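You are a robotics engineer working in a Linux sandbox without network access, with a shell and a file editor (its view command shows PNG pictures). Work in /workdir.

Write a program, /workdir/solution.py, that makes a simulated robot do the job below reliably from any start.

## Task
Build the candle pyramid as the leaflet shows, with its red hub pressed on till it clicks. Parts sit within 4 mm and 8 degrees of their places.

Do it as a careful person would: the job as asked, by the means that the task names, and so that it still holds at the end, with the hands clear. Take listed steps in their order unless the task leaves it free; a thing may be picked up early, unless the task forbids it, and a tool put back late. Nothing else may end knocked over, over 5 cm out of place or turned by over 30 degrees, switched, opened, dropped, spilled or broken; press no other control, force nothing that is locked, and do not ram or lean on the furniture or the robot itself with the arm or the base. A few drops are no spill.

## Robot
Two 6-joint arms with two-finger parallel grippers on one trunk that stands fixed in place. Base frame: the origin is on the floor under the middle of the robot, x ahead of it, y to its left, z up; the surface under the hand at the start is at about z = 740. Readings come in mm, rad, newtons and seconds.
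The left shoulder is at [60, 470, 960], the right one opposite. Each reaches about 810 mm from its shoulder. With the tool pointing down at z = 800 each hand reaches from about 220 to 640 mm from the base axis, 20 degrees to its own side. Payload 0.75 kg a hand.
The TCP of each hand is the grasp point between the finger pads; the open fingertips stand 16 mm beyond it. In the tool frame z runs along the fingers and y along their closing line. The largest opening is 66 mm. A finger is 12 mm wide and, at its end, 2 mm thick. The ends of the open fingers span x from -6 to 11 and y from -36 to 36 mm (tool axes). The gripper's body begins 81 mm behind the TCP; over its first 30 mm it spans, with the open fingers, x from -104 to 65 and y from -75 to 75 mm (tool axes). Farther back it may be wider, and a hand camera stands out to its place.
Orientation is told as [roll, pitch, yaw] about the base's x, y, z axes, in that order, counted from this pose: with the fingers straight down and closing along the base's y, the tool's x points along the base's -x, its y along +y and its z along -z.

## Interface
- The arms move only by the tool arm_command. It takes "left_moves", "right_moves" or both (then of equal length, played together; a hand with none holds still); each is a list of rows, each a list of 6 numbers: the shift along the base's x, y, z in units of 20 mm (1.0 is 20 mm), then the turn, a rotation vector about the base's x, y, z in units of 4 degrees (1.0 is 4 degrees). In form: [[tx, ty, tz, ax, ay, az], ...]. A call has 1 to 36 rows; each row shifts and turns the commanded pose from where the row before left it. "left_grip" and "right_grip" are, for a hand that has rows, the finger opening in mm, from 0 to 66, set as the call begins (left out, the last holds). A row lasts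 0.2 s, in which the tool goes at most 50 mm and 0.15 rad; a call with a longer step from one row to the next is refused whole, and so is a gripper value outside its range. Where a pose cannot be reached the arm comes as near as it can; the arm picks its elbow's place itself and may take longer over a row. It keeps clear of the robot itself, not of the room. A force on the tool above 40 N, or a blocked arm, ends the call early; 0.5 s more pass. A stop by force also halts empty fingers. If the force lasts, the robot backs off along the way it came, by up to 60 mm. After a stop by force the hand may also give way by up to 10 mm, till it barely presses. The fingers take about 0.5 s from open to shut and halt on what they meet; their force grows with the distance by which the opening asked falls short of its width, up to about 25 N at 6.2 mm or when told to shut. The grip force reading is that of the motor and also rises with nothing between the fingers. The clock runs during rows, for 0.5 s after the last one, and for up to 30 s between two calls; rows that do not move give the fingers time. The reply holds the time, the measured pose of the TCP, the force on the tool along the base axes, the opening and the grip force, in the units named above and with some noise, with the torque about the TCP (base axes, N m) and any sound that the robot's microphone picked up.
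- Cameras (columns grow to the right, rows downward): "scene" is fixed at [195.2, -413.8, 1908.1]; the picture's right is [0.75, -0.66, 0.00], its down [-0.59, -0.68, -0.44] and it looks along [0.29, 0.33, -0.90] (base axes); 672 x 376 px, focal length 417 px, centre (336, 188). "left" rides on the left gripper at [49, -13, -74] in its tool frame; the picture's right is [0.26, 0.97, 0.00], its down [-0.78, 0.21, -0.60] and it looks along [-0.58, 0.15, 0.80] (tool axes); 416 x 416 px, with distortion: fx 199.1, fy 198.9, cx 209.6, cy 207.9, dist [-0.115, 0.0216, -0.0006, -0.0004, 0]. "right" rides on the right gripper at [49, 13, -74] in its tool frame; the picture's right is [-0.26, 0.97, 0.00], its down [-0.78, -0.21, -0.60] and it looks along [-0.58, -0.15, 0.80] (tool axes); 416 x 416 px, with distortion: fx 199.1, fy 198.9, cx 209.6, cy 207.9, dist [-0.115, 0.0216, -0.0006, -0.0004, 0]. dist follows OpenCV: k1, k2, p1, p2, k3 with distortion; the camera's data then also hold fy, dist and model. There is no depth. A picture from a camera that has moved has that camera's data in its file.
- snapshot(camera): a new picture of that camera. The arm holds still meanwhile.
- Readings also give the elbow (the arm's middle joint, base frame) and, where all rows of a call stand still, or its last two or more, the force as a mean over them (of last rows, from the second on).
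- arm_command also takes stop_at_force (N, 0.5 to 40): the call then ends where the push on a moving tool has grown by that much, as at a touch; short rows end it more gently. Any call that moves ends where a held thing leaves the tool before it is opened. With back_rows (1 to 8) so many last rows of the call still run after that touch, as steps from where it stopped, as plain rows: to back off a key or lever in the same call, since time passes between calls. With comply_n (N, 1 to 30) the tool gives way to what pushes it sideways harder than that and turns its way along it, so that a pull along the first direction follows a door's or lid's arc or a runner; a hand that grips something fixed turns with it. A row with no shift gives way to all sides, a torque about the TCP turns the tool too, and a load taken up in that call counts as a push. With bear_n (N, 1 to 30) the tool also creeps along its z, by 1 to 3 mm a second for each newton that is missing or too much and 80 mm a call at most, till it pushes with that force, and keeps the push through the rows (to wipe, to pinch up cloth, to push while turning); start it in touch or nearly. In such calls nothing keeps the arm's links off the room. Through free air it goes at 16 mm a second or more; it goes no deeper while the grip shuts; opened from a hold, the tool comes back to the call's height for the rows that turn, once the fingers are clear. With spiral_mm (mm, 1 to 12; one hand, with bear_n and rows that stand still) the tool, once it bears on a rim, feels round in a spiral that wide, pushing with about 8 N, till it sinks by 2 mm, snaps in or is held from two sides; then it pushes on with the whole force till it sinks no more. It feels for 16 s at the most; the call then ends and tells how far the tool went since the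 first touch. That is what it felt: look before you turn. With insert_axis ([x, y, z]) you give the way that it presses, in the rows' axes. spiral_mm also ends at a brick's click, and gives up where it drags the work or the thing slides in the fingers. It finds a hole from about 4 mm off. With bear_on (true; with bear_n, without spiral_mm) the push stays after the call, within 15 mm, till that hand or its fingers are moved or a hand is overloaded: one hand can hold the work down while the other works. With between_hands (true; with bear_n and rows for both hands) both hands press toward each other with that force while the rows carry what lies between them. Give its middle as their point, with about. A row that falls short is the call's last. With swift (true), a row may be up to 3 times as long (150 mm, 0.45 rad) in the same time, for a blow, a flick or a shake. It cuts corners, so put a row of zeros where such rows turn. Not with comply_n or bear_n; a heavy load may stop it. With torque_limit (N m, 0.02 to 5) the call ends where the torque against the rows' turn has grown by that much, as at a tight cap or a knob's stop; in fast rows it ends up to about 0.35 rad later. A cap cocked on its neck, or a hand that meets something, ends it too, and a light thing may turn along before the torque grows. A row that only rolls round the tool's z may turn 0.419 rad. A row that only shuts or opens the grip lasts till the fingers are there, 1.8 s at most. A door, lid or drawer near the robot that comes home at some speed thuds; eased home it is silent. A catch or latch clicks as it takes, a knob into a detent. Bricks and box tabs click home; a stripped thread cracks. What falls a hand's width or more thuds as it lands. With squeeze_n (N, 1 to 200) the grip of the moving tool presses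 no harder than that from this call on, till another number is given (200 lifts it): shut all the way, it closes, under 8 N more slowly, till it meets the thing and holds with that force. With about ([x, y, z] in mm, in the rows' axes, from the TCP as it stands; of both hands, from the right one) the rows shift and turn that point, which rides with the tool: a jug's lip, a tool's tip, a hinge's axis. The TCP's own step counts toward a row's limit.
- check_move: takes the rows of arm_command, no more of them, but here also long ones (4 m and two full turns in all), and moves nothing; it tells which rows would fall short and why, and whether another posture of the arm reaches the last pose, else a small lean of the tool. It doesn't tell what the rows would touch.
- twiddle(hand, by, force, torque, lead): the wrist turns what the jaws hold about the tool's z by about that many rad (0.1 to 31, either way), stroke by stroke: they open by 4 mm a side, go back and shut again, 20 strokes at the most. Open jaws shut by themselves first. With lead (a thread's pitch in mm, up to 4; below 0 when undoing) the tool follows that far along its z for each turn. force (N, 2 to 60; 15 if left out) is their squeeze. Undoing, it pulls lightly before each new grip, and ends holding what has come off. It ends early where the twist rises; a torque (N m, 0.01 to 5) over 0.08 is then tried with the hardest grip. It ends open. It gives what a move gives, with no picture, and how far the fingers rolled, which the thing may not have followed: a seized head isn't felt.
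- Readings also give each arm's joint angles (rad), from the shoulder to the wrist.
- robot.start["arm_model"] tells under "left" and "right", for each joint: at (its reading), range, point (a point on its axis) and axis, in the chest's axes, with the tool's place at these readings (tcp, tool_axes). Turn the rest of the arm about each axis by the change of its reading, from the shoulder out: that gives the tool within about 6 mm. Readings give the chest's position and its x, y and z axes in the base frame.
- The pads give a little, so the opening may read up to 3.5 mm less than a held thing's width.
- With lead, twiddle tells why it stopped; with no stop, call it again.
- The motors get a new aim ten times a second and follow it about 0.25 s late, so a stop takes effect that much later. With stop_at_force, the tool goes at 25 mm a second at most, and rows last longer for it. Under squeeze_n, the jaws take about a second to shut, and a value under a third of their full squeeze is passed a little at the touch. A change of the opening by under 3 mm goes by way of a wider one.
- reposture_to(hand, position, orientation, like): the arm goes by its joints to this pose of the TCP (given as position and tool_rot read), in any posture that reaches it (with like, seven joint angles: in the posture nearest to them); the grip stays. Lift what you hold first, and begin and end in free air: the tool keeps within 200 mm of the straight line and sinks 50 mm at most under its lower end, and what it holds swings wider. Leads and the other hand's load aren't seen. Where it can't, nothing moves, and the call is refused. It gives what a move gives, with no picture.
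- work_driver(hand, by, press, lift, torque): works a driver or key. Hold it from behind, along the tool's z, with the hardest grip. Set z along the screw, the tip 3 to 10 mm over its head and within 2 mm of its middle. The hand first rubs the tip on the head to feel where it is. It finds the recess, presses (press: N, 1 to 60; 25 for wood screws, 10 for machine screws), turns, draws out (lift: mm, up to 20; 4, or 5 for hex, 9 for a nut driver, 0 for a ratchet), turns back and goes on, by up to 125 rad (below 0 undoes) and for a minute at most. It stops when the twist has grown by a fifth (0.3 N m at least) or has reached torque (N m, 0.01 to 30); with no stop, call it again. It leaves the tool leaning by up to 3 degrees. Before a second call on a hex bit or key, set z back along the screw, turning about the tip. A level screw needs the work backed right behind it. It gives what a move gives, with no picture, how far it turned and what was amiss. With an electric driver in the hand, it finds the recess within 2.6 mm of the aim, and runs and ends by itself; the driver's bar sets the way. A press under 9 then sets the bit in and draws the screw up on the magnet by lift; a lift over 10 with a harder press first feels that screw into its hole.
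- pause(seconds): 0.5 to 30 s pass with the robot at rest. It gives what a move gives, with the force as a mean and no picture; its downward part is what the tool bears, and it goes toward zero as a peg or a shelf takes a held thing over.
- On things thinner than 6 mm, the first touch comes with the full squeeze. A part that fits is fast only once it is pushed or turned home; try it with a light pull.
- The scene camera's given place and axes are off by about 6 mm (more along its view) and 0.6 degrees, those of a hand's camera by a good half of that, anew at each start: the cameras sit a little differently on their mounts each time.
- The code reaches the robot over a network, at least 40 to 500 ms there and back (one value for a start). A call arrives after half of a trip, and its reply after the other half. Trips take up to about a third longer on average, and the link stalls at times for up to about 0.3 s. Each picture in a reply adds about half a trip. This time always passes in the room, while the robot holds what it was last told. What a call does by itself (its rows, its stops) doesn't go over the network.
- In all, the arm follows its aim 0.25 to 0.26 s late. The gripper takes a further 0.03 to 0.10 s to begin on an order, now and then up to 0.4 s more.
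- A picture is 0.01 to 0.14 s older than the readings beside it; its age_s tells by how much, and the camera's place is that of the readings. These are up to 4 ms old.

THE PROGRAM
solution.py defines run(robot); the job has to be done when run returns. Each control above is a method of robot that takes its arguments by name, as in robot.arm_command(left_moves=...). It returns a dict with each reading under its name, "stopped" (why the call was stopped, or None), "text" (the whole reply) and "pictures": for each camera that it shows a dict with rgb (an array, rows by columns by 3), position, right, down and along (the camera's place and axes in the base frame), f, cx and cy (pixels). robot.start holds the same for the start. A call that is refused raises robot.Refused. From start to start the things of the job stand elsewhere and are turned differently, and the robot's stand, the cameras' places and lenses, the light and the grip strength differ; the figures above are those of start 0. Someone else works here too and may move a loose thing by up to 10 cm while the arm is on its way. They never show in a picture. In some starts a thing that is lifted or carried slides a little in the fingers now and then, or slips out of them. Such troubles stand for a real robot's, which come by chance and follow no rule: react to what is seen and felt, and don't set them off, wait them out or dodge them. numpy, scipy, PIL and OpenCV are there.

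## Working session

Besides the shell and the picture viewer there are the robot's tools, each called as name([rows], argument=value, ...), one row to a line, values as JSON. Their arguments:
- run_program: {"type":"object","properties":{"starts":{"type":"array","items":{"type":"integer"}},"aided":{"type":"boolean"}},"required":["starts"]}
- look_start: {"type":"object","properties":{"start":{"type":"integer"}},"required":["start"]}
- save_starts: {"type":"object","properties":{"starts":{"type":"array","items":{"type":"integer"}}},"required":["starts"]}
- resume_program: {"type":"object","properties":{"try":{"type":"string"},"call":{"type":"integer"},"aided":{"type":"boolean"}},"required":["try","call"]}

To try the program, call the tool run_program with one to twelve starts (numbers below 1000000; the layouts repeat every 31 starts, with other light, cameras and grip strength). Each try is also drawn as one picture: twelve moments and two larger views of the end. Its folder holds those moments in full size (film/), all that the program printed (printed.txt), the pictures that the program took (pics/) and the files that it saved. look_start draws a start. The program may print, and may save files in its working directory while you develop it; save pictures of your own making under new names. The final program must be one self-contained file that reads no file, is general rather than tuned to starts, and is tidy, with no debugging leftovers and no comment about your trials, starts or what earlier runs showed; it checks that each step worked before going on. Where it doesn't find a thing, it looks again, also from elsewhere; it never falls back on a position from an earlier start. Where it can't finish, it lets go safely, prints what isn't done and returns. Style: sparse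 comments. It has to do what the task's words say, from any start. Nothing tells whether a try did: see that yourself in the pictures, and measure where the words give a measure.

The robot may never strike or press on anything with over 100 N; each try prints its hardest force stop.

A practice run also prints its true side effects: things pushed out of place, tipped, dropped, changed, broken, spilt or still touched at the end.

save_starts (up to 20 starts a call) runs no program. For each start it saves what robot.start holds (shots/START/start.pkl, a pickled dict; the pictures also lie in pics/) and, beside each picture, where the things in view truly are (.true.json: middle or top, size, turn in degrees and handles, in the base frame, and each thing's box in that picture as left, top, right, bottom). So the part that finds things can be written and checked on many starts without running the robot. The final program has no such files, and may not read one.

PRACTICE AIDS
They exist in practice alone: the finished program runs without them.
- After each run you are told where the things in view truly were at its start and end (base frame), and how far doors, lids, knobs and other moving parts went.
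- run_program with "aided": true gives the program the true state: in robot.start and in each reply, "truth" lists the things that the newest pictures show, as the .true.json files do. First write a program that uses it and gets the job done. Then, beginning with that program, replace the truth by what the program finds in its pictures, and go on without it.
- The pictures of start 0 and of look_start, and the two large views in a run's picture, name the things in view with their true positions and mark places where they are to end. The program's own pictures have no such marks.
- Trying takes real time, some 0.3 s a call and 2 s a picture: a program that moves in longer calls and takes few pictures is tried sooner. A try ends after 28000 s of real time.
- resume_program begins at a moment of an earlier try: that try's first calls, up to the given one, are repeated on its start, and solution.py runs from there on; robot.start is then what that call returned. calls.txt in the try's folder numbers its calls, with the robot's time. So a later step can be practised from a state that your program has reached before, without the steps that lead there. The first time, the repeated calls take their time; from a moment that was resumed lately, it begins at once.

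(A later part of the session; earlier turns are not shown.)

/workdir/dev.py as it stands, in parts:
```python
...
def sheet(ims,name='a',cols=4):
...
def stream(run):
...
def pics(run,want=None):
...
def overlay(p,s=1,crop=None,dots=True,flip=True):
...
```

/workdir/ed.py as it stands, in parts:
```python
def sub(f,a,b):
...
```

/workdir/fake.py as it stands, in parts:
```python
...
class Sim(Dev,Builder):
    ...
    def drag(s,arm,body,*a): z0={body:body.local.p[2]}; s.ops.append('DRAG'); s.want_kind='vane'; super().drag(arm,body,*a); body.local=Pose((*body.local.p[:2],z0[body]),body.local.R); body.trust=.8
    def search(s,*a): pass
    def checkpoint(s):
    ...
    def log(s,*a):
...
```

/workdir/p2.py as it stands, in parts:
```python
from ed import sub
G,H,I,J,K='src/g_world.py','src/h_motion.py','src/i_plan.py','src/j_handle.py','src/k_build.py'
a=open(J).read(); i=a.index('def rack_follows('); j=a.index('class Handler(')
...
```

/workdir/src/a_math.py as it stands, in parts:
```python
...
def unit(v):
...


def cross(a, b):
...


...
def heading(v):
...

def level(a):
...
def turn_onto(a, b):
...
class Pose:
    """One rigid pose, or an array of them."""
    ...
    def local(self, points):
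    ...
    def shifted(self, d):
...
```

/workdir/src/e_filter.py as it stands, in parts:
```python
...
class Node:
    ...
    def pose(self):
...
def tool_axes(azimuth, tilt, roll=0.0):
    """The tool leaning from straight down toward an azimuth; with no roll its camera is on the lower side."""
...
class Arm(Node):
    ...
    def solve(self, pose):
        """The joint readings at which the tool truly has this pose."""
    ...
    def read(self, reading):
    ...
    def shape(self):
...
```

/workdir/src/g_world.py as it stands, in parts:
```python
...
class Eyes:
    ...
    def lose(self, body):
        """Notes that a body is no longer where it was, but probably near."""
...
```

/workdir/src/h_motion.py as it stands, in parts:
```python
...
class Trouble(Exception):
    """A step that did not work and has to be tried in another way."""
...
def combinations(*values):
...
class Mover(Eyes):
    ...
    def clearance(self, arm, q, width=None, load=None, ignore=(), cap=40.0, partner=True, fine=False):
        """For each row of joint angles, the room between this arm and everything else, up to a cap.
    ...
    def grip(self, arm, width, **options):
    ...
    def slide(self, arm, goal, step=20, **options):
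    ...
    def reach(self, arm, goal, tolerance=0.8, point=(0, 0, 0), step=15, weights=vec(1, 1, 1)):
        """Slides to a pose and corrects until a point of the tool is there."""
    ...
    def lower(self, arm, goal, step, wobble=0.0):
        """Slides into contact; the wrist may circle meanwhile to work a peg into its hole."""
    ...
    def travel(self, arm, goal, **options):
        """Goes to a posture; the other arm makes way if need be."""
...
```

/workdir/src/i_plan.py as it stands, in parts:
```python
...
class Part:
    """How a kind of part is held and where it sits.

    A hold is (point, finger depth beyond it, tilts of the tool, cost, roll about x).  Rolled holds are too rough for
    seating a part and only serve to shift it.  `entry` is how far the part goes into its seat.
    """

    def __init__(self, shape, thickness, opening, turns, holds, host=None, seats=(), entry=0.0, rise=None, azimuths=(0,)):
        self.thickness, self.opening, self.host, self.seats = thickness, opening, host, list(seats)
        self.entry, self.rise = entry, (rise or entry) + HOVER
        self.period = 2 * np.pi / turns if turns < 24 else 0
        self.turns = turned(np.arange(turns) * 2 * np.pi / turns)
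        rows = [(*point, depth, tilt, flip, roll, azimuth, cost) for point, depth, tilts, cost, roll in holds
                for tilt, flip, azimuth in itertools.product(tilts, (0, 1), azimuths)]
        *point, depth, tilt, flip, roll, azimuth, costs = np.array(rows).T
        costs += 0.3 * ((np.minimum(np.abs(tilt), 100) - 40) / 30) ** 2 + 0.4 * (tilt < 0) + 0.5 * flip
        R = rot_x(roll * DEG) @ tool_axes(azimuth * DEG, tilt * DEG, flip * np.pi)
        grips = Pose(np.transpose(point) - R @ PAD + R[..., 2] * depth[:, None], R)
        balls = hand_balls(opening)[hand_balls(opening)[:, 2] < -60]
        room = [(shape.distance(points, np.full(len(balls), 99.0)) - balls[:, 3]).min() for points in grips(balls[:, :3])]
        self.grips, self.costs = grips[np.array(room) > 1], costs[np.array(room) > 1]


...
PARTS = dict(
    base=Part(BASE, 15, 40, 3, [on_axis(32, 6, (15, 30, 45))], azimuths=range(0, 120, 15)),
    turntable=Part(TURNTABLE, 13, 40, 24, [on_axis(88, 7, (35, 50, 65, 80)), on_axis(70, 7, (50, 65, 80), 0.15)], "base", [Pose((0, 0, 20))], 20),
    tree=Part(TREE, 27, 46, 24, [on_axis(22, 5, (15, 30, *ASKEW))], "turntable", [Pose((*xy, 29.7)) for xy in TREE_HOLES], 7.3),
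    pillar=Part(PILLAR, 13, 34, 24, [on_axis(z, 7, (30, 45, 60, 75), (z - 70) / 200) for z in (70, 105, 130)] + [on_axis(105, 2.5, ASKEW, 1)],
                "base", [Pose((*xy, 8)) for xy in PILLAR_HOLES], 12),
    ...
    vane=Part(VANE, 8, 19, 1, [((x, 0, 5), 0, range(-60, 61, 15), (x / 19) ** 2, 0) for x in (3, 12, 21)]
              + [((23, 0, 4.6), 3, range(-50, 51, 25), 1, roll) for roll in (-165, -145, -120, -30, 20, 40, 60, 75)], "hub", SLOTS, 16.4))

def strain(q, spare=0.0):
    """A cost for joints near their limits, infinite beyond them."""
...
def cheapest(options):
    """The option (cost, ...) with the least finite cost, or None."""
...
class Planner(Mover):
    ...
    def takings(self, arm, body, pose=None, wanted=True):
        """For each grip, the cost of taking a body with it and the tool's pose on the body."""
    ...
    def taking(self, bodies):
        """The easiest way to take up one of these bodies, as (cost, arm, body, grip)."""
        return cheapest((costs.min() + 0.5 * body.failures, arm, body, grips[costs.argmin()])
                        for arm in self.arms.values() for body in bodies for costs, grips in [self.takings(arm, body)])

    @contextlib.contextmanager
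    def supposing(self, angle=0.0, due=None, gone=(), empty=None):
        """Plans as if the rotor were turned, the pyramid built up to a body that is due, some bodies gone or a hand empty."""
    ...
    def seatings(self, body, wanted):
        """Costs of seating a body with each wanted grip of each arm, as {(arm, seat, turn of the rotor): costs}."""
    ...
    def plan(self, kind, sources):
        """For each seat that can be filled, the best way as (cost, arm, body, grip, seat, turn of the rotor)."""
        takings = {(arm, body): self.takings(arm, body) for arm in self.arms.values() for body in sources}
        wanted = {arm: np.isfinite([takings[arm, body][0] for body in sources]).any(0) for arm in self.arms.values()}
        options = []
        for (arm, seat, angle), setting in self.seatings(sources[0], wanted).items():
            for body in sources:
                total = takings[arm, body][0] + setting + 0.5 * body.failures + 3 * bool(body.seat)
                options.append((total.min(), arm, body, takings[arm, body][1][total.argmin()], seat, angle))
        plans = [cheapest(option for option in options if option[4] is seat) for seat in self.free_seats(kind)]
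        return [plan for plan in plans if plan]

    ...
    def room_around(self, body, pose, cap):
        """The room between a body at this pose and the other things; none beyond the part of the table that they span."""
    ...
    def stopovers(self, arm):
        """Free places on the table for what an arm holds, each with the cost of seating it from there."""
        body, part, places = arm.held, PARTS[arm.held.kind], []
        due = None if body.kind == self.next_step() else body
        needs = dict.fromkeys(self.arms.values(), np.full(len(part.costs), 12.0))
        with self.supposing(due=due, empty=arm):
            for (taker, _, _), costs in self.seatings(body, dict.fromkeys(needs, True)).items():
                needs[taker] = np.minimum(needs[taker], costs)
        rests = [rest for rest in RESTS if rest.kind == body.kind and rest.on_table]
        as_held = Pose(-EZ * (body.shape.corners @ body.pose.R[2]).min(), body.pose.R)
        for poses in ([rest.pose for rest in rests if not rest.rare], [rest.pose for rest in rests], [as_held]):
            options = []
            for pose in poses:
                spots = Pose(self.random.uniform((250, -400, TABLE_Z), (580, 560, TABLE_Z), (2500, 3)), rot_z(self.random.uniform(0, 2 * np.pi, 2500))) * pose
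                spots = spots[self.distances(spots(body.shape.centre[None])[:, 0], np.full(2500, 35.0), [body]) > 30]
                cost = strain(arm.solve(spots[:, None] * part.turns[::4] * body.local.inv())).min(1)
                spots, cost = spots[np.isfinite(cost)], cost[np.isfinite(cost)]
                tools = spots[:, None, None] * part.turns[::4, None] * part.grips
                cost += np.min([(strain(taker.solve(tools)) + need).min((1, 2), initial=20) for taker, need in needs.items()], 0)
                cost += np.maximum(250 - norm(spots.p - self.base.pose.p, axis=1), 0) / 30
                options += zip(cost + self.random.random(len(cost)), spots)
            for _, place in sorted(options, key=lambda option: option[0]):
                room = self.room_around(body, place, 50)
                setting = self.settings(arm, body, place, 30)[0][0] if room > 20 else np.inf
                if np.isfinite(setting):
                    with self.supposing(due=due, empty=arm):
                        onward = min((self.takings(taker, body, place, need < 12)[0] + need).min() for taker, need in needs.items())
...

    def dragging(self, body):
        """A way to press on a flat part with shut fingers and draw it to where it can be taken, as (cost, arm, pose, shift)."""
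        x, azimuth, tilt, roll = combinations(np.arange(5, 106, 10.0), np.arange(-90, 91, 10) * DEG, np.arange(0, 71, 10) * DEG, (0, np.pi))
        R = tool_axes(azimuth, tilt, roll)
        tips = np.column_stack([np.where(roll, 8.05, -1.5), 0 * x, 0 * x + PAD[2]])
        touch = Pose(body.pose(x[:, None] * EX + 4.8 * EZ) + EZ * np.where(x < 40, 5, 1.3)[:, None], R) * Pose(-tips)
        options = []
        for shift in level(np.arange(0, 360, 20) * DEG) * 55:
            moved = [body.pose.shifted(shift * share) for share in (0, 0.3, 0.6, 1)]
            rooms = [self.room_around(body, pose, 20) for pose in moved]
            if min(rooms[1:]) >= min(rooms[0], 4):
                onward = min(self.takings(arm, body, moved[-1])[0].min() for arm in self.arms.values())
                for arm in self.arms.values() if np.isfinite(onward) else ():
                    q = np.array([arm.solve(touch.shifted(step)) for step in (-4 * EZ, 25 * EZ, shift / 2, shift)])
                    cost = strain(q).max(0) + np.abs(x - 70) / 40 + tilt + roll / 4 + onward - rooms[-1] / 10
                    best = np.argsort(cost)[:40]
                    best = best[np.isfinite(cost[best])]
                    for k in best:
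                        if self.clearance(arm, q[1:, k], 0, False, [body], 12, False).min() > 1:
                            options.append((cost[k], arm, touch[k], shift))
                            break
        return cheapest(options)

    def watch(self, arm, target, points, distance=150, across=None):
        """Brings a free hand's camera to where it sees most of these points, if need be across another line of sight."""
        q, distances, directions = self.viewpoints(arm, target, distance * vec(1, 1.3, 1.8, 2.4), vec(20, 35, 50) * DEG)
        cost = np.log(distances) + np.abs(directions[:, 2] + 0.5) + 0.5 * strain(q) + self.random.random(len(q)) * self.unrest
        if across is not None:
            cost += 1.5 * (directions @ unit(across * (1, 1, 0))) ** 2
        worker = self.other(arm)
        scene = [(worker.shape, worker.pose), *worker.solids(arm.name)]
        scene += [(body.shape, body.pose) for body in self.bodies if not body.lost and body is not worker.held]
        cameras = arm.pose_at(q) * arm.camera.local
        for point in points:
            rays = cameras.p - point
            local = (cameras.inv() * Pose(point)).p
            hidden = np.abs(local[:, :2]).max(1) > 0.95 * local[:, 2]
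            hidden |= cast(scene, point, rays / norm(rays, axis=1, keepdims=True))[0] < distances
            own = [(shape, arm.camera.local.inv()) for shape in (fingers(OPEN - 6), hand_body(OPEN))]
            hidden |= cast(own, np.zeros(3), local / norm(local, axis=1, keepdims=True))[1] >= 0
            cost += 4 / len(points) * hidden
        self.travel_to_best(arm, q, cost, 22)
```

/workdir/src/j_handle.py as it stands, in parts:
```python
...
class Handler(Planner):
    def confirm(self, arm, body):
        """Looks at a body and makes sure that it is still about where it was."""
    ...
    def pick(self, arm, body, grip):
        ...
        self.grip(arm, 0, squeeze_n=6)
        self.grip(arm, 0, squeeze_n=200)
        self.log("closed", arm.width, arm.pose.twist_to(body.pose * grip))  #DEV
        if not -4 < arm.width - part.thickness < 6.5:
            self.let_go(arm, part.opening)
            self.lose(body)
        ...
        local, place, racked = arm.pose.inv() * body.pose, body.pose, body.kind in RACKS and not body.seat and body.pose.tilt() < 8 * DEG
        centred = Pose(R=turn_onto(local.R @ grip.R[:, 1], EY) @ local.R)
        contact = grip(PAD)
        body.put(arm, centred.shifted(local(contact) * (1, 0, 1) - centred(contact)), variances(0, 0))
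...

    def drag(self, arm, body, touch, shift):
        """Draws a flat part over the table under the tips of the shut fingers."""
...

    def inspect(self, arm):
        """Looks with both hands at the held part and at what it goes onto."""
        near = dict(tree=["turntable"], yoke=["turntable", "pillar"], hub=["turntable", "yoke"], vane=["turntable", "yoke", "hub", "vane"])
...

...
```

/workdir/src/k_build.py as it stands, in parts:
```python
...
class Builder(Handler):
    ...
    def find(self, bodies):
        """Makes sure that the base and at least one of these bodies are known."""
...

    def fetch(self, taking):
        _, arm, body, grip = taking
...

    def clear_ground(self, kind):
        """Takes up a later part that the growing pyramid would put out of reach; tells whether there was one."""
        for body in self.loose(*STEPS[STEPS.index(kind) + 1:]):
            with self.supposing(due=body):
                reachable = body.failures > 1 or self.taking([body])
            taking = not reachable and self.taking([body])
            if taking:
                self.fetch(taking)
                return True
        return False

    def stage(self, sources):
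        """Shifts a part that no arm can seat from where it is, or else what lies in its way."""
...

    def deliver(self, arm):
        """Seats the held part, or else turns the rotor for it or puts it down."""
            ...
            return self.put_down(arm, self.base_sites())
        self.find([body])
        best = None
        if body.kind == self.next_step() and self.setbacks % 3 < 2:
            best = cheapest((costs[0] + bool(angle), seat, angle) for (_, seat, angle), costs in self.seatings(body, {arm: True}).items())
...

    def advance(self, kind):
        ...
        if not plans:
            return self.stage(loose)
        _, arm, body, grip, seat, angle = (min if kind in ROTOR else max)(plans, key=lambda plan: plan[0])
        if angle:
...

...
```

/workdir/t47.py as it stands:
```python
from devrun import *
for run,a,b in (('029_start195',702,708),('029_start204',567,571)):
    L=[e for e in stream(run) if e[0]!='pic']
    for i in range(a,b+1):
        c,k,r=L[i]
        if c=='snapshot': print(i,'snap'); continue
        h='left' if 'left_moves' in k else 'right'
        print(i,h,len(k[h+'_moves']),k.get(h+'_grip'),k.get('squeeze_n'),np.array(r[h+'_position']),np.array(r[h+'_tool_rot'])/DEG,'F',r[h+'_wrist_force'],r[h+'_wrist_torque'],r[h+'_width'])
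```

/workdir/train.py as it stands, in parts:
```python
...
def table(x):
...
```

```bash
cd /workdir && for d in runs/02[3-9]_*; do f=$(ls -tr $d/ck_* 2>/dev/null | head -1); [ -n "$f" ] && echo $d $(basename $f) $(( $(stat -c %Y $d/log.pks) - $(stat -c %Y $f) ))s $(tail -1 $d/out.txt) pics $(ls $d/pics/*.png | wc -l) $(tail -1 $d/calls.txt); done; ps aux --sort=-%cpu | head -5 | cut -c1-150; df -h /workdir | tail -1; du -sh runs
```

```text
runs/023_start0 ck_52.pkl 139s cpu 46.387554086 calls 110 pics 44 110 236.8 s snapshot
runs/023_start1 ck_23.pkl 363s cpu 52.127811832 calls 147 pics 50 147 308.4 s snapshot
runs/023_start5 ck_54.pkl 333s cpu 60.850918779 calls 189 pics 70 189 363.5 s snapshot
runs/024_start0 ck_27.pkl 1405s cpu 155.99976227 calls 494 pics 188 494 871.0 s snapshot
runs/024_start2 ck_56.pkl 1387s cpu 147.771950859 calls 479 pics 184 479 1087.6 s snapshot
runs/024_start24 ck_54.pkl 1398s cpu 160.975526968 calls 561 pics 202 561 1011.5 s snapshot
runs/025_start124 ck_22.pkl 0s cpu 12.180096843 calls 22 pics 11 22 64.0 s snapshot
runs/025_start125 ck_17.pkl 0s cpu 15.098862785 calls 17 pics 9 17 55.4 s snapshot
runs/025_start126 ck_19.pkl 0s cpu 12.975819602 calls 19 pics 10 19 54.0 s snapshot
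runs/025_start127 ck_46.pkl 0s cpu 24.104542837 calls 46 pics 23 46 117.2 s snapshot
runs/025_start128 ck_28.pkl 0s cpu 15.555380665999998 calls 28 pics 14 28 87.2 s snapshot
runs/025_start129 ck_25.pkl 0s cpu 10.747835707 calls 25 pics 13 25 61.6 s snapshot
runs/025_start130 ck_26.pkl 0s cpu 13.453200279 calls 26 pics 13 26 78.0 s snapshot
runs/025_start131 ck_24.pkl 0s cpu 13.726025414 calls 24 pics 12 24 70.8 s snapshot
runs/025_start132 ck_17.pkl 0s cpu 9.464671078 calls 17 pics 9 17 48.5 s snapshot
runs/025_start133 ck_31.pkl 0s cpu 16.322690372 calls 31 pics 16 31 84.2 s snapshot
runs/025_start134 ck_17.pkl 0s cpu 14.521043321 calls 17 pics 9 17 47.9 s snapshot
runs/025_start135 ck_23.pkl 0s cpu 16.517260392 calls 23 pics 12 23 66.1 s snapshot
runs/026_start138 ck_19.pkl 0s cpu 9.13385352 calls 19 pics 10 19 50.3 s snapshot
runs/026_start140 ck_23.pkl 0s cpu 11.517748927 calls 23 pics 12 23 57.9 s snapshot
runs/026_start141 ck_24.pkl 0s cpu 16.401392579 calls 24 pics 12 24 86.7 s snapshot
runs/026_start142 ck_33.pkl 0s cpu 21.043975414 calls 33 pics 17 33 102.5 s snapshot
runs/026_start143 ck_21.pkl 0s cpu 11.510634356 calls 21 pics 11 21 59.5 s snapshot
runs/026_start144 ck_18.pkl 0s cpu 11.811357628 calls 18 pics 9 18 66.9 s snapshot
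runs/026_start145 ck_21.pkl 0s cpu 10.441038433000001 calls 21 pics 11 21 54.8 s snapshot
runs/027_start146 ck_21.pkl 0s cpu 19.04759323 calls 21 pics 11 21 63.2 s snapshot
runs/027_start147 ck_15.pkl 0s cpu 14.641159649 calls 15 pics 8 15 46.0 s snapshot
runs/027_start148 ck_17.pkl 0s cpu 10.293668323 calls 17 pics 9 17 46.6 s snapshot
runs/027_start149 ck_32.pkl 0s cpu 18.347048065 calls 32 pics 16 32 78.9 s snapshot
runs/027_start151 ck_19.pkl 0s cpu 12.174388514 calls 19 pics 10 19 48.1 s snapshot
runs/027_start152 ck_29.pkl 0s cpu 30.493949845 calls 29 pics 15 29 96.3 s snapshot
runs/027_start153 ck_27.pkl 0s cpu 17.216691007 calls 27 pics 14 27 81.4 s snapshot
runs/027_start154 ck_22.pkl 0s cpu 14.399624141 calls 22 pics 11 22 69.8 s snapshot
runs/027_start158 ck_22.pkl 0s cpu 11.828453921000001 calls 22 pics 11 22 59.0 s snapshot
runs/028_start172 ck_22.pkl 128s cpu 27.885767674 calls 48 pics 17 48 133.7 s arm_command
runs/028_start175 ck_27.pkl 130s cpu 26.142071205 calls 56 pics 20 56 134.5 s arm_command
runs/029_start186 ck_35.pkl 2844s cpu 168.750209215 calls 946 pics 335 946 1645.3 s arm_command
runs/029_start188 ck_34.pkl 2930s cpu 187.690462488 calls 953 pics 349 953 1660.7 s arm_command
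runs/029_start189 ck_35.pkl 2509s cpu 167.050515437 calls 951 pics 342 951 1496.3 s arm_command
runs/029_start194 ck_17.pkl 3963s cpu 284.359674398 calls 1264 pics 393 1264 2135.9 s arm_command
runs/029_start195 ck_17.pkl 3352s cpu 176.217138579 calls 988 pics 288 988 1862.0 s arm_command
runs/029_start197 ck_29.pkl 3167s cpu 189.688879867 calls 1060 pics 349 1060 1834.8 s arm_command
runs/029_start200 ck_24.pkl 3271s cpu 195.691431526 calls 1112 pics 397 1112 1774.2 s arm_command
runs/029_start204 ck_28.pkl 2872s cpu 167.201130626 calls 780 pics 303 780 1510.5 s arm_command
USER       PID %CPU %MEM    VSZ   RSS TTY      STAT START   TIME COMMAND
agent     9935  7.7  0.0   5980  3332 ?        S    02:41   0:00 bash /dev/fd/3
root         1  0.4  0.3  69404 14252 ?        S<Ll Dec21   2:40 /process_api --firecracker-init --addr 0.0.0.0:2024 --max-ws-buffer-size 32768 --bloc
root      9808  0.1  0.0      0     0 ?        I    02:38   0:00 [kdamond.0]
/dev/vda        252G  6.2G   76G   8% /
2.1G	runs
```

```bash
cd /workdir && sed -i "s/('029_start195',702,708),('029_start204',567,571)/('029_start197',1030,1038),/" t47.py && python t47.py && python - <<'E'
from devrun import *
L=[e for e in stream('029_start197') if e[0]!='pic']
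for i in range(1030,1038): print(i,L[i][2].get('left_joint angles'),[ (t['centre'],t['yaw']) for t in L[i][2].get('truth') or [] if 'vane' in t['name'] and t['centre'][2]<800])
ims=[overlay(p,1.1,dots=True) for p in pics('029_start197',lambda i,r:1030<=i<=1043)]
sheet(ims,cols=3)
E
```

```text
1030 left 36 20 None [665.5  85.4 819.1] [ -7.51 -53.8  -41.02] F [-7.6, 3.2, 4.6] [-0.01, 0.07, -0.11] 20.0
1031 left 3 20 None [662.5  87.8 793.9] [ -7.79 -52.31 -40.68] F [-13.1, 6.4, 4.4] [-0.01, -0.15, 0.06] 20.0
1032 snap
1033 left 1 0.0 None [662.7  87.6 794.2] [ -8.19 -52.37 -40.28] F [-8.3, 2.5, 4.8] [-0.01, 0.07, -0.03] 0.0
1034 left 3 None None [661.6  86.6 776.5] [ -7.51 -52.48 -40.51] F [-9.4, 5.1, 5.8] [0.03, 0.14, -0.03] 0.0
1035 left 9 None None [666.7  84.  776.2] [ -7.68 -54.03 -40.11] F [-8.0, 2.9, 9.7] [0.0, -0.03, 0.1] 0.0
1036 left 21 None None [653.4 135.5 767.2] [ -7.39 -53.23 -40.39] F [10.6, -5.7, -5.7] [0.06, -0.01, 0.14] 0.0
1037 left 6 None None [655.7 141.  805.7] [ -6.59 -53.4  -41.2 ] F [10.6, -3.6, -7.8] [0.05, -0.08, 0.0] 0.0
1038 left 21 None None [ 329.3  500.3 1090.8] [  0.52 -13.29  -0.63] F [6.8, -0.3, 3.6] [-0.04, -0.12, -0.14] 0.0
1030 [0.478, 1.054, 0.0, 0.929, 0.925, 0.405, -1.031] [([656.0, 45.0, 747.0], 69.0)]
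1031 [0.478, 1.096, 0.0, 0.922, 0.934, 0.4, -1.044] [([656.0, 45.0, 747.0], 69.0)]
1032 None [([656.0, 45.0, 747.0], 69.0)]
1033 [0.478, 1.096, 0.0, 0.92, 0.939, 0.4, -1.044] [([656.0, 45.0, 747.0], 69.0)]
1034 [0.483, 1.129, 0.0, 0.916, 0.99, 0.372, -1.1] [([656.0, 45.0, 748.0], 69.0)]
1035 [0.482, 1.152, 0.0, 0.887, 1.031, 0.363, -1.136] [([656.0, 44.0, 747.0], 69.0)]
1036 [0.408, 1.042, 0.0, 1.148, 1.391, 0.37, -1.567] [([660.0, 48.0, 747.0], 70.0)]
1037 [0.398, 0.955, 0.0, 1.18, 1.258, 0.387, -1.438] [([660.0, 48.0, 747.0], 70.0)]
```

View /workdir/v/a.png

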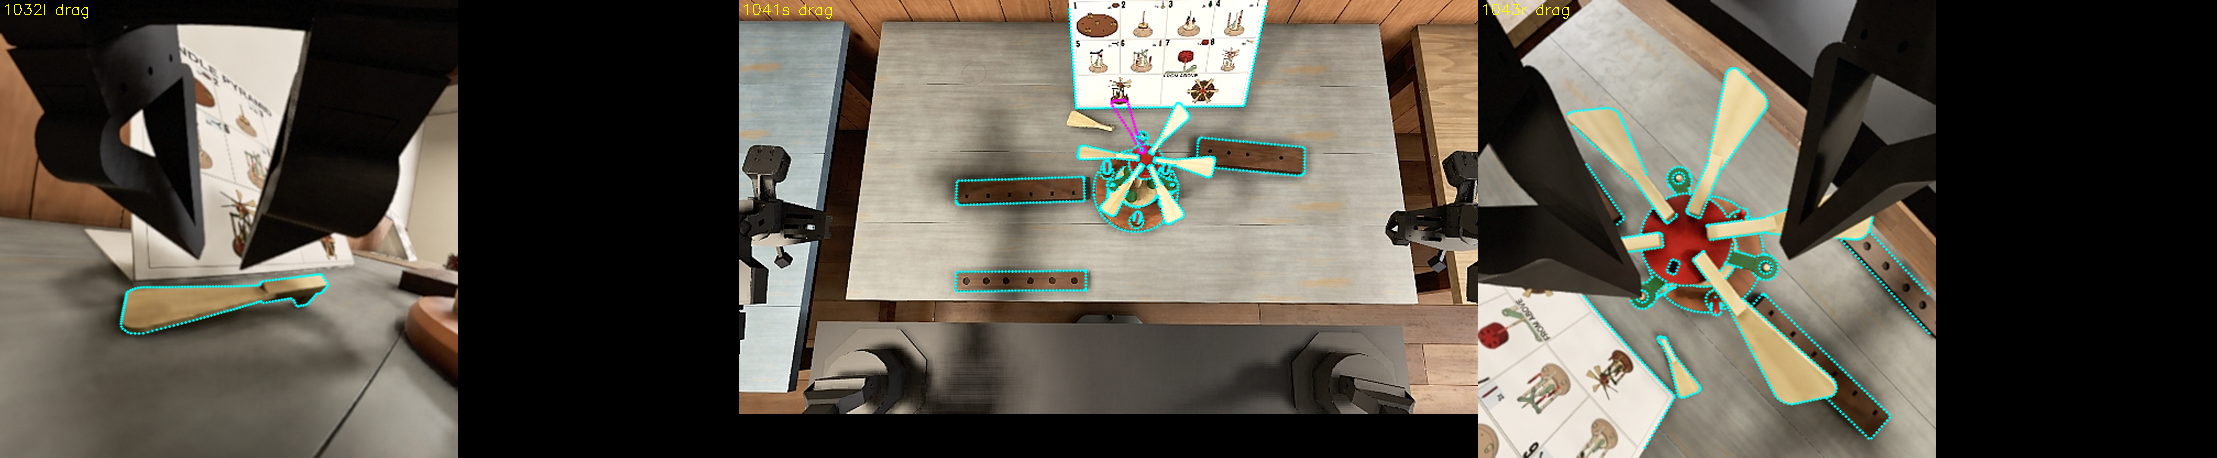

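```bash
cd /workdir && cat > p3.py <<'E'
from ed import sub
G,H,I,J,K='src/g_world.py','src/h_motion.py','src/i_plan.py','src/j_handle.py','src/k_build.py'
sub(I,'''        self.grips, self.costs = grips[np.array(room) > 1], costs[np.array(room) > 1]
''','''        free = np.array(room) > 1
        self.grips, self.costs, self.plain = grips[free], costs[free], roll[free] == 0
''')
sub(I,'''    A hold is (point, finger depth beyond it, tilts of the tool, cost, roll about x).  Rolled holds are too rough for
    seating a part and only serve to shift it.  `entry` is how far the part goes into its seat.''','''    A hold is (point, finger depth beyond it, tilts of the tool, cost, roll about x).  Rolled holds serve to shift a
    part that no plain hold gets at.  `entry` is how far the part goes into its seat.''')
sub(I,'''              + [((23, 0, 4.6), 3, range(-50, 51, 25), 1, roll) for roll in (-165, -145, -120, -30, 20, 40, 60, 75)], "hub", SLOTS, 16.4))''',
'''              + [((x, 0, 4.6), 3, range(-48, 49, 12), 1 + abs(skew) / 30, flat + skew) for x in (15, 25) for flat in (0, 90, 180, 270)
                 for skew in (-30, -18, -6, 6, 18, 30)], "hub", SLOTS, 16.4))'''.replace('skew','off'))
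sub(I,'''        return cheapest((costs.min() + 0.5 * body.failures, arm, body, grips[costs.argmin()])
                        for arm in self.arms.values() for body in bodies for costs, grips in [self.takings(arm, body)])
''','''        for plain in (True, False):
            best = cheapest((costs.min() + 0.5 * body.failures, arm, body, grips[costs.argmin()]) for arm in self.arms.values()
                            for body in bodies for costs, grips in [self.takings(arm, body, None, PARTS[body.kind].plain == plain)])
            if best:
                return best
        return None
''')
sub(I,'''        takings = {(arm, body): self.takings(arm, body) for arm''','''        takings = {(arm, body): self.takings(arm, body, None, PARTS[kind].plain) for arm''')
sub(I,"self.seatings(body, dict.fromkeys(needs, True))","self.seatings(body, dict.fromkeys(needs, part.plain))")
sub(I,'''                tools = spots[:, None, None] * part.turns[::4, None] * part.grips
                cost += np.min([(strain(taker.solve(tools)) + need).min((1, 2), initial=20)''','''                tools = spots[:, None, None] * part.turns[::4, None] * part.grips[part.plain]
                cost += np.min([(strain(taker.solve(tools)) + need[part.plain]).min((1, 2), initial=20)''')
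a=open(I).read(); i=a.index('    def dragging('); j=a.index('    def watch(')
open(I,'w').write(a[:i]+'''    def shoving(self, body):
        """A way for shut fingertips to push a lying vane to where it can be taken, as (cost, arm, pose, stroke)."""
        azimuth, tilt, roll = combinations(np.arange(-80, 81, 10) * DEG, np.arange(10, 56, 5) * DEG, np.arange(4) * np.pi / 2)
        hands = Pose(R=tool_axes(azimuth, tilt, roll)) * Pose(-PAD)
        middle = body.pose((52, 0, 4))
        skin = body.pose(body.shape.skin) - middle
        options = []
        for angle, length in itertools.product((0, 12, 60, 90, 120, 168, 180, 192, 240, 270, 300, 348), (35, 60)):
            way = level(heading(body.pose.R[:, 0]) + angle * DEG)
            moved = [body.pose.shifted(way * length * share) for share in (0, 0.3, 0.6, 1)]
            rooms = [self.room_around(body, pose, 20) for pose in moved]
            gap = 20 - (skin[np.abs(skin @ cross(EZ, way)) < 8] @ way).min()
            start, stroke = hands.shifted(vec(*(middle - gap * way)[:2], TABLE_Z + 3)), way * (length + 16)
            for arm in self.arms.values() if min(rooms[1:]) >= min(rooms[0], 4) else ():
                q = np.array([arm.solve(start.shifted(step)) for step in (0, stroke / 2, stroke, 35 * EZ, stroke + 35 * EZ)])
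                cost = strain(q, 0.02).max(0) + tilt / 2
                best = np.argsort(cost)[:min(np.isfinite(cost).sum(), 60)]
                if len(best):
                    room = np.min([self.clearance(arm, station[best], 0, False, [body], 12, False) for station in q], 0)
                    cost = np.where(room > -1, cost[best] - room / 4, np.inf)
                    if np.isfinite(cost.min()):
                        gain = np.subtract(*[min(norm(pose((20, 0, 0)) - taker.shoulder) for taker in self.arms.values()) for pose in moved[::3]])
                        onward = min(30 - gain / 5 if gain > 15 else np.inf, *[self.takings(taker, body, moved[-1])[0].min() for taker in self.arms.values()])
                        options.append((cost.min() + onward - rooms[-1] / 10, arm, start[best[cost.argmin()]], stroke))
        return cheapest(options)

'''+a[j:])
a=open(J).read(); i=a.index('    def drag('); j=a.index('    def inspect(')
open(J,'w').write(a[:i]+'''    def shove(self, arm, body, start, stroke):
        """Sweeps the shut fingertips over the table."""
        self.tag = "shove"  #DEV
        body.failures += 1
        on_body = body.pose.inv() * start
        self.travel(arm, arm.solve(start.shifted(35 * EZ)), **{arm.name + "_grip": 0})
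        self.confirm(arm, body)
        self.reach(arm, (body.pose * on_body).shifted(12 * EZ), 3)
        self.confirm(arm, body)
        low = (body.pose * on_body).shifted(-4 * EZ)
        self.lower(arm, low, 3)
        self.log("down", arm.force, arm.pose.p - low.p)  #DEV
        self.lower(arm, low.shifted(stroke), 3)
        self.log("shoved", arm.force, stroke, arm.pose.p - low.p)  #DEV
        self.slide(arm, arm.pose.shifted(40 * EZ - 8 * unit(stroke)), 8, free=False)
        body.local = body.local.shifted(stroke - 16 * unit(stroke))
        self.lose(body)
        self.find([body])

'''+a[j:])
sub(J,"        self.find([body])\n\n    def inspect","\n    def inspect")
sub(J,'''        centred = Pose(R=turn_onto(local.R @ grip.R[:, 1], EY) @ local.R)
''','''        across = np.round(grip.R[:, 1] * 0.75) if body.kind == "vane" else grip.R[:, 1]
        centred = Pose(R=turn_onto(local.R @ across, EY) @ local.R)
''')
sub(K,'''            with self.supposing(due=body):
                reachable = body.failures > 1 or self.taking([body])
            taking = not reachable and self.taking([body])
            if taking:
                self.fetch(taking)
                return True
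        return False
''','''            with self.supposing(due=body):
                reachable = body.failures > 3 or self.taking([body])
            if not reachable and self.shift([body]):
                return True
        return False
''')
a=open(K).read(); i=a.index('    def fetch('); j=a.index('    def clear_ground(')
open(K,'w').write(a[:i]+'''    def shift(self, bodies, blockers=()):
        """Takes up one of these parts, or else one that is in their way, or else shoves one; tells whether it could."""
        taking = self.taking(bodies) or self.taking([other for other in blockers if other])
        if taking:
            taking[2].failures += 1
            self.pick(*taking[1:])
            return True
        for body in bodies:
            way = body.kind == "vane" and body.pose.tilt() > 15 * DEG and self.shoving(body)
            if way:
                self.shove(way[1], body, *way[2:])
                self.find([body])
                return True
        return False

'''+a[j:])
a=open(K).read(); i=a.index('    def stage('); j=a.index('    def deliver(')
open(K,'w').write(a[:i]+a[j:])
sub(K,'''            return self.stage(loose)
''','''            if not self.shift(loose, map(self.blocker, loose)):
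                raise Trouble("out of reach")
            return
''')
sub(K,'''"""Takes up a later part that the growing''','''"""Shifts a later part that the growing''')
s=open('fake.py').read()
import re
i=s.index("    def drag(s"); j=s.index("    def search(s")
s=s[:i]+"""    def shove(s,arm,body,*a): z0=body.local.p[2]; s.ops.append('SHOVE'+arm.name[0]); s.want_kind='vane'; super().shove(arm,body,*a); body.local=Pose((*body.local.p[:2],z0),body.local.R); body.trust=.8
"""+s[j:]
open('fake.py','w').write(s)
E
python p3.py; time ./fa.sh 10 11 29 8; grep -h 'shoved\|SHOVE' /tmp/fa_{10,11,29}.txt | cut -c1-200
```

```text
      1 Not in place: 3 x vane
10 Lba down Rtu Ltr Ltr T-20 Ltr P Lca Rca Lca Lca Rhu Lva Lva Lva Lva down Lva down Lva down Lva down Lva down Lva down Lva down Lva down Lva down Lva down b 74 p 295 t 1038 cpu 53
      1 Not in place: 1 x vane
      9 vane: out of reach; trying again
11 Rtu Rtr Ltr T80 Ltr P Lca Rca Lca Lca Rhu Lva Lva T-60 Lva Lva down T-60 Lva Lva down T-120 Lva SHOVEl SHOVEl b 0 p 279 t 1092 cpu 48
      1 Not in place: 1 x vane
29 Rba down SHOVEl Rtu Ltr Ltr Rtr P Lca Rca Lca Lca Rhu Lva Lva Lva Lva down T60 Lva Lva down Lva down Lva down Lva down Lva down Lva down T20 Lva Lva down Lva down Lva down Lva down Lva down Lva down Lva down Lva down Lva down Lva down b 121 p 368 t 1322 cpu 118
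8 Rba down Rva down Rtu Ltr Ltr Rtr P Lca Rca Lca Rhu Rva Lva Lva T-60 Lva Lva down Rva Rva b 44 p 278 t 1054 cpu 47
363 shoved [-0.4  0.4  0.4] [-27.35 -70.91   0.  ] [-27.35 -70.91   0.  ]
368 shoved [-0.4  0.4  0.4] [ -8.06 -50.36   0.  ] [ -8.06 -50.36   0.  ]
11 Rtu Rtr Ltr T80 Ltr Rpi Rpi Rpi Ryo Lca Rca Lca Lca Rhu Lva Lva T-60 Lva Lva down T-60 Lva Lva down T-120 Lva SHOVEl SHOVEl | base moved 0 calls 392 pics 279 t 1092 cpu 48
18 shoved [-0.9  0.5 -0.6] [ 5.79 75.78  0.  ] [ 5.79 75.78  0.  ]
29 Rba down SHOVEl Rtu Ltr Ltr Rtr Rpi Rpi Rpi Ryo Lca Rca Lca Lca Rhu Lva Lva Lva Lva down T60 Lva Lva down Lva down Lva down Lva down Lva down Lva down T20 Lva Lva down Lva down Lva down Lva down Lv
real	2m50.407s
user	4m28.466s
sys	0m3.299s
```

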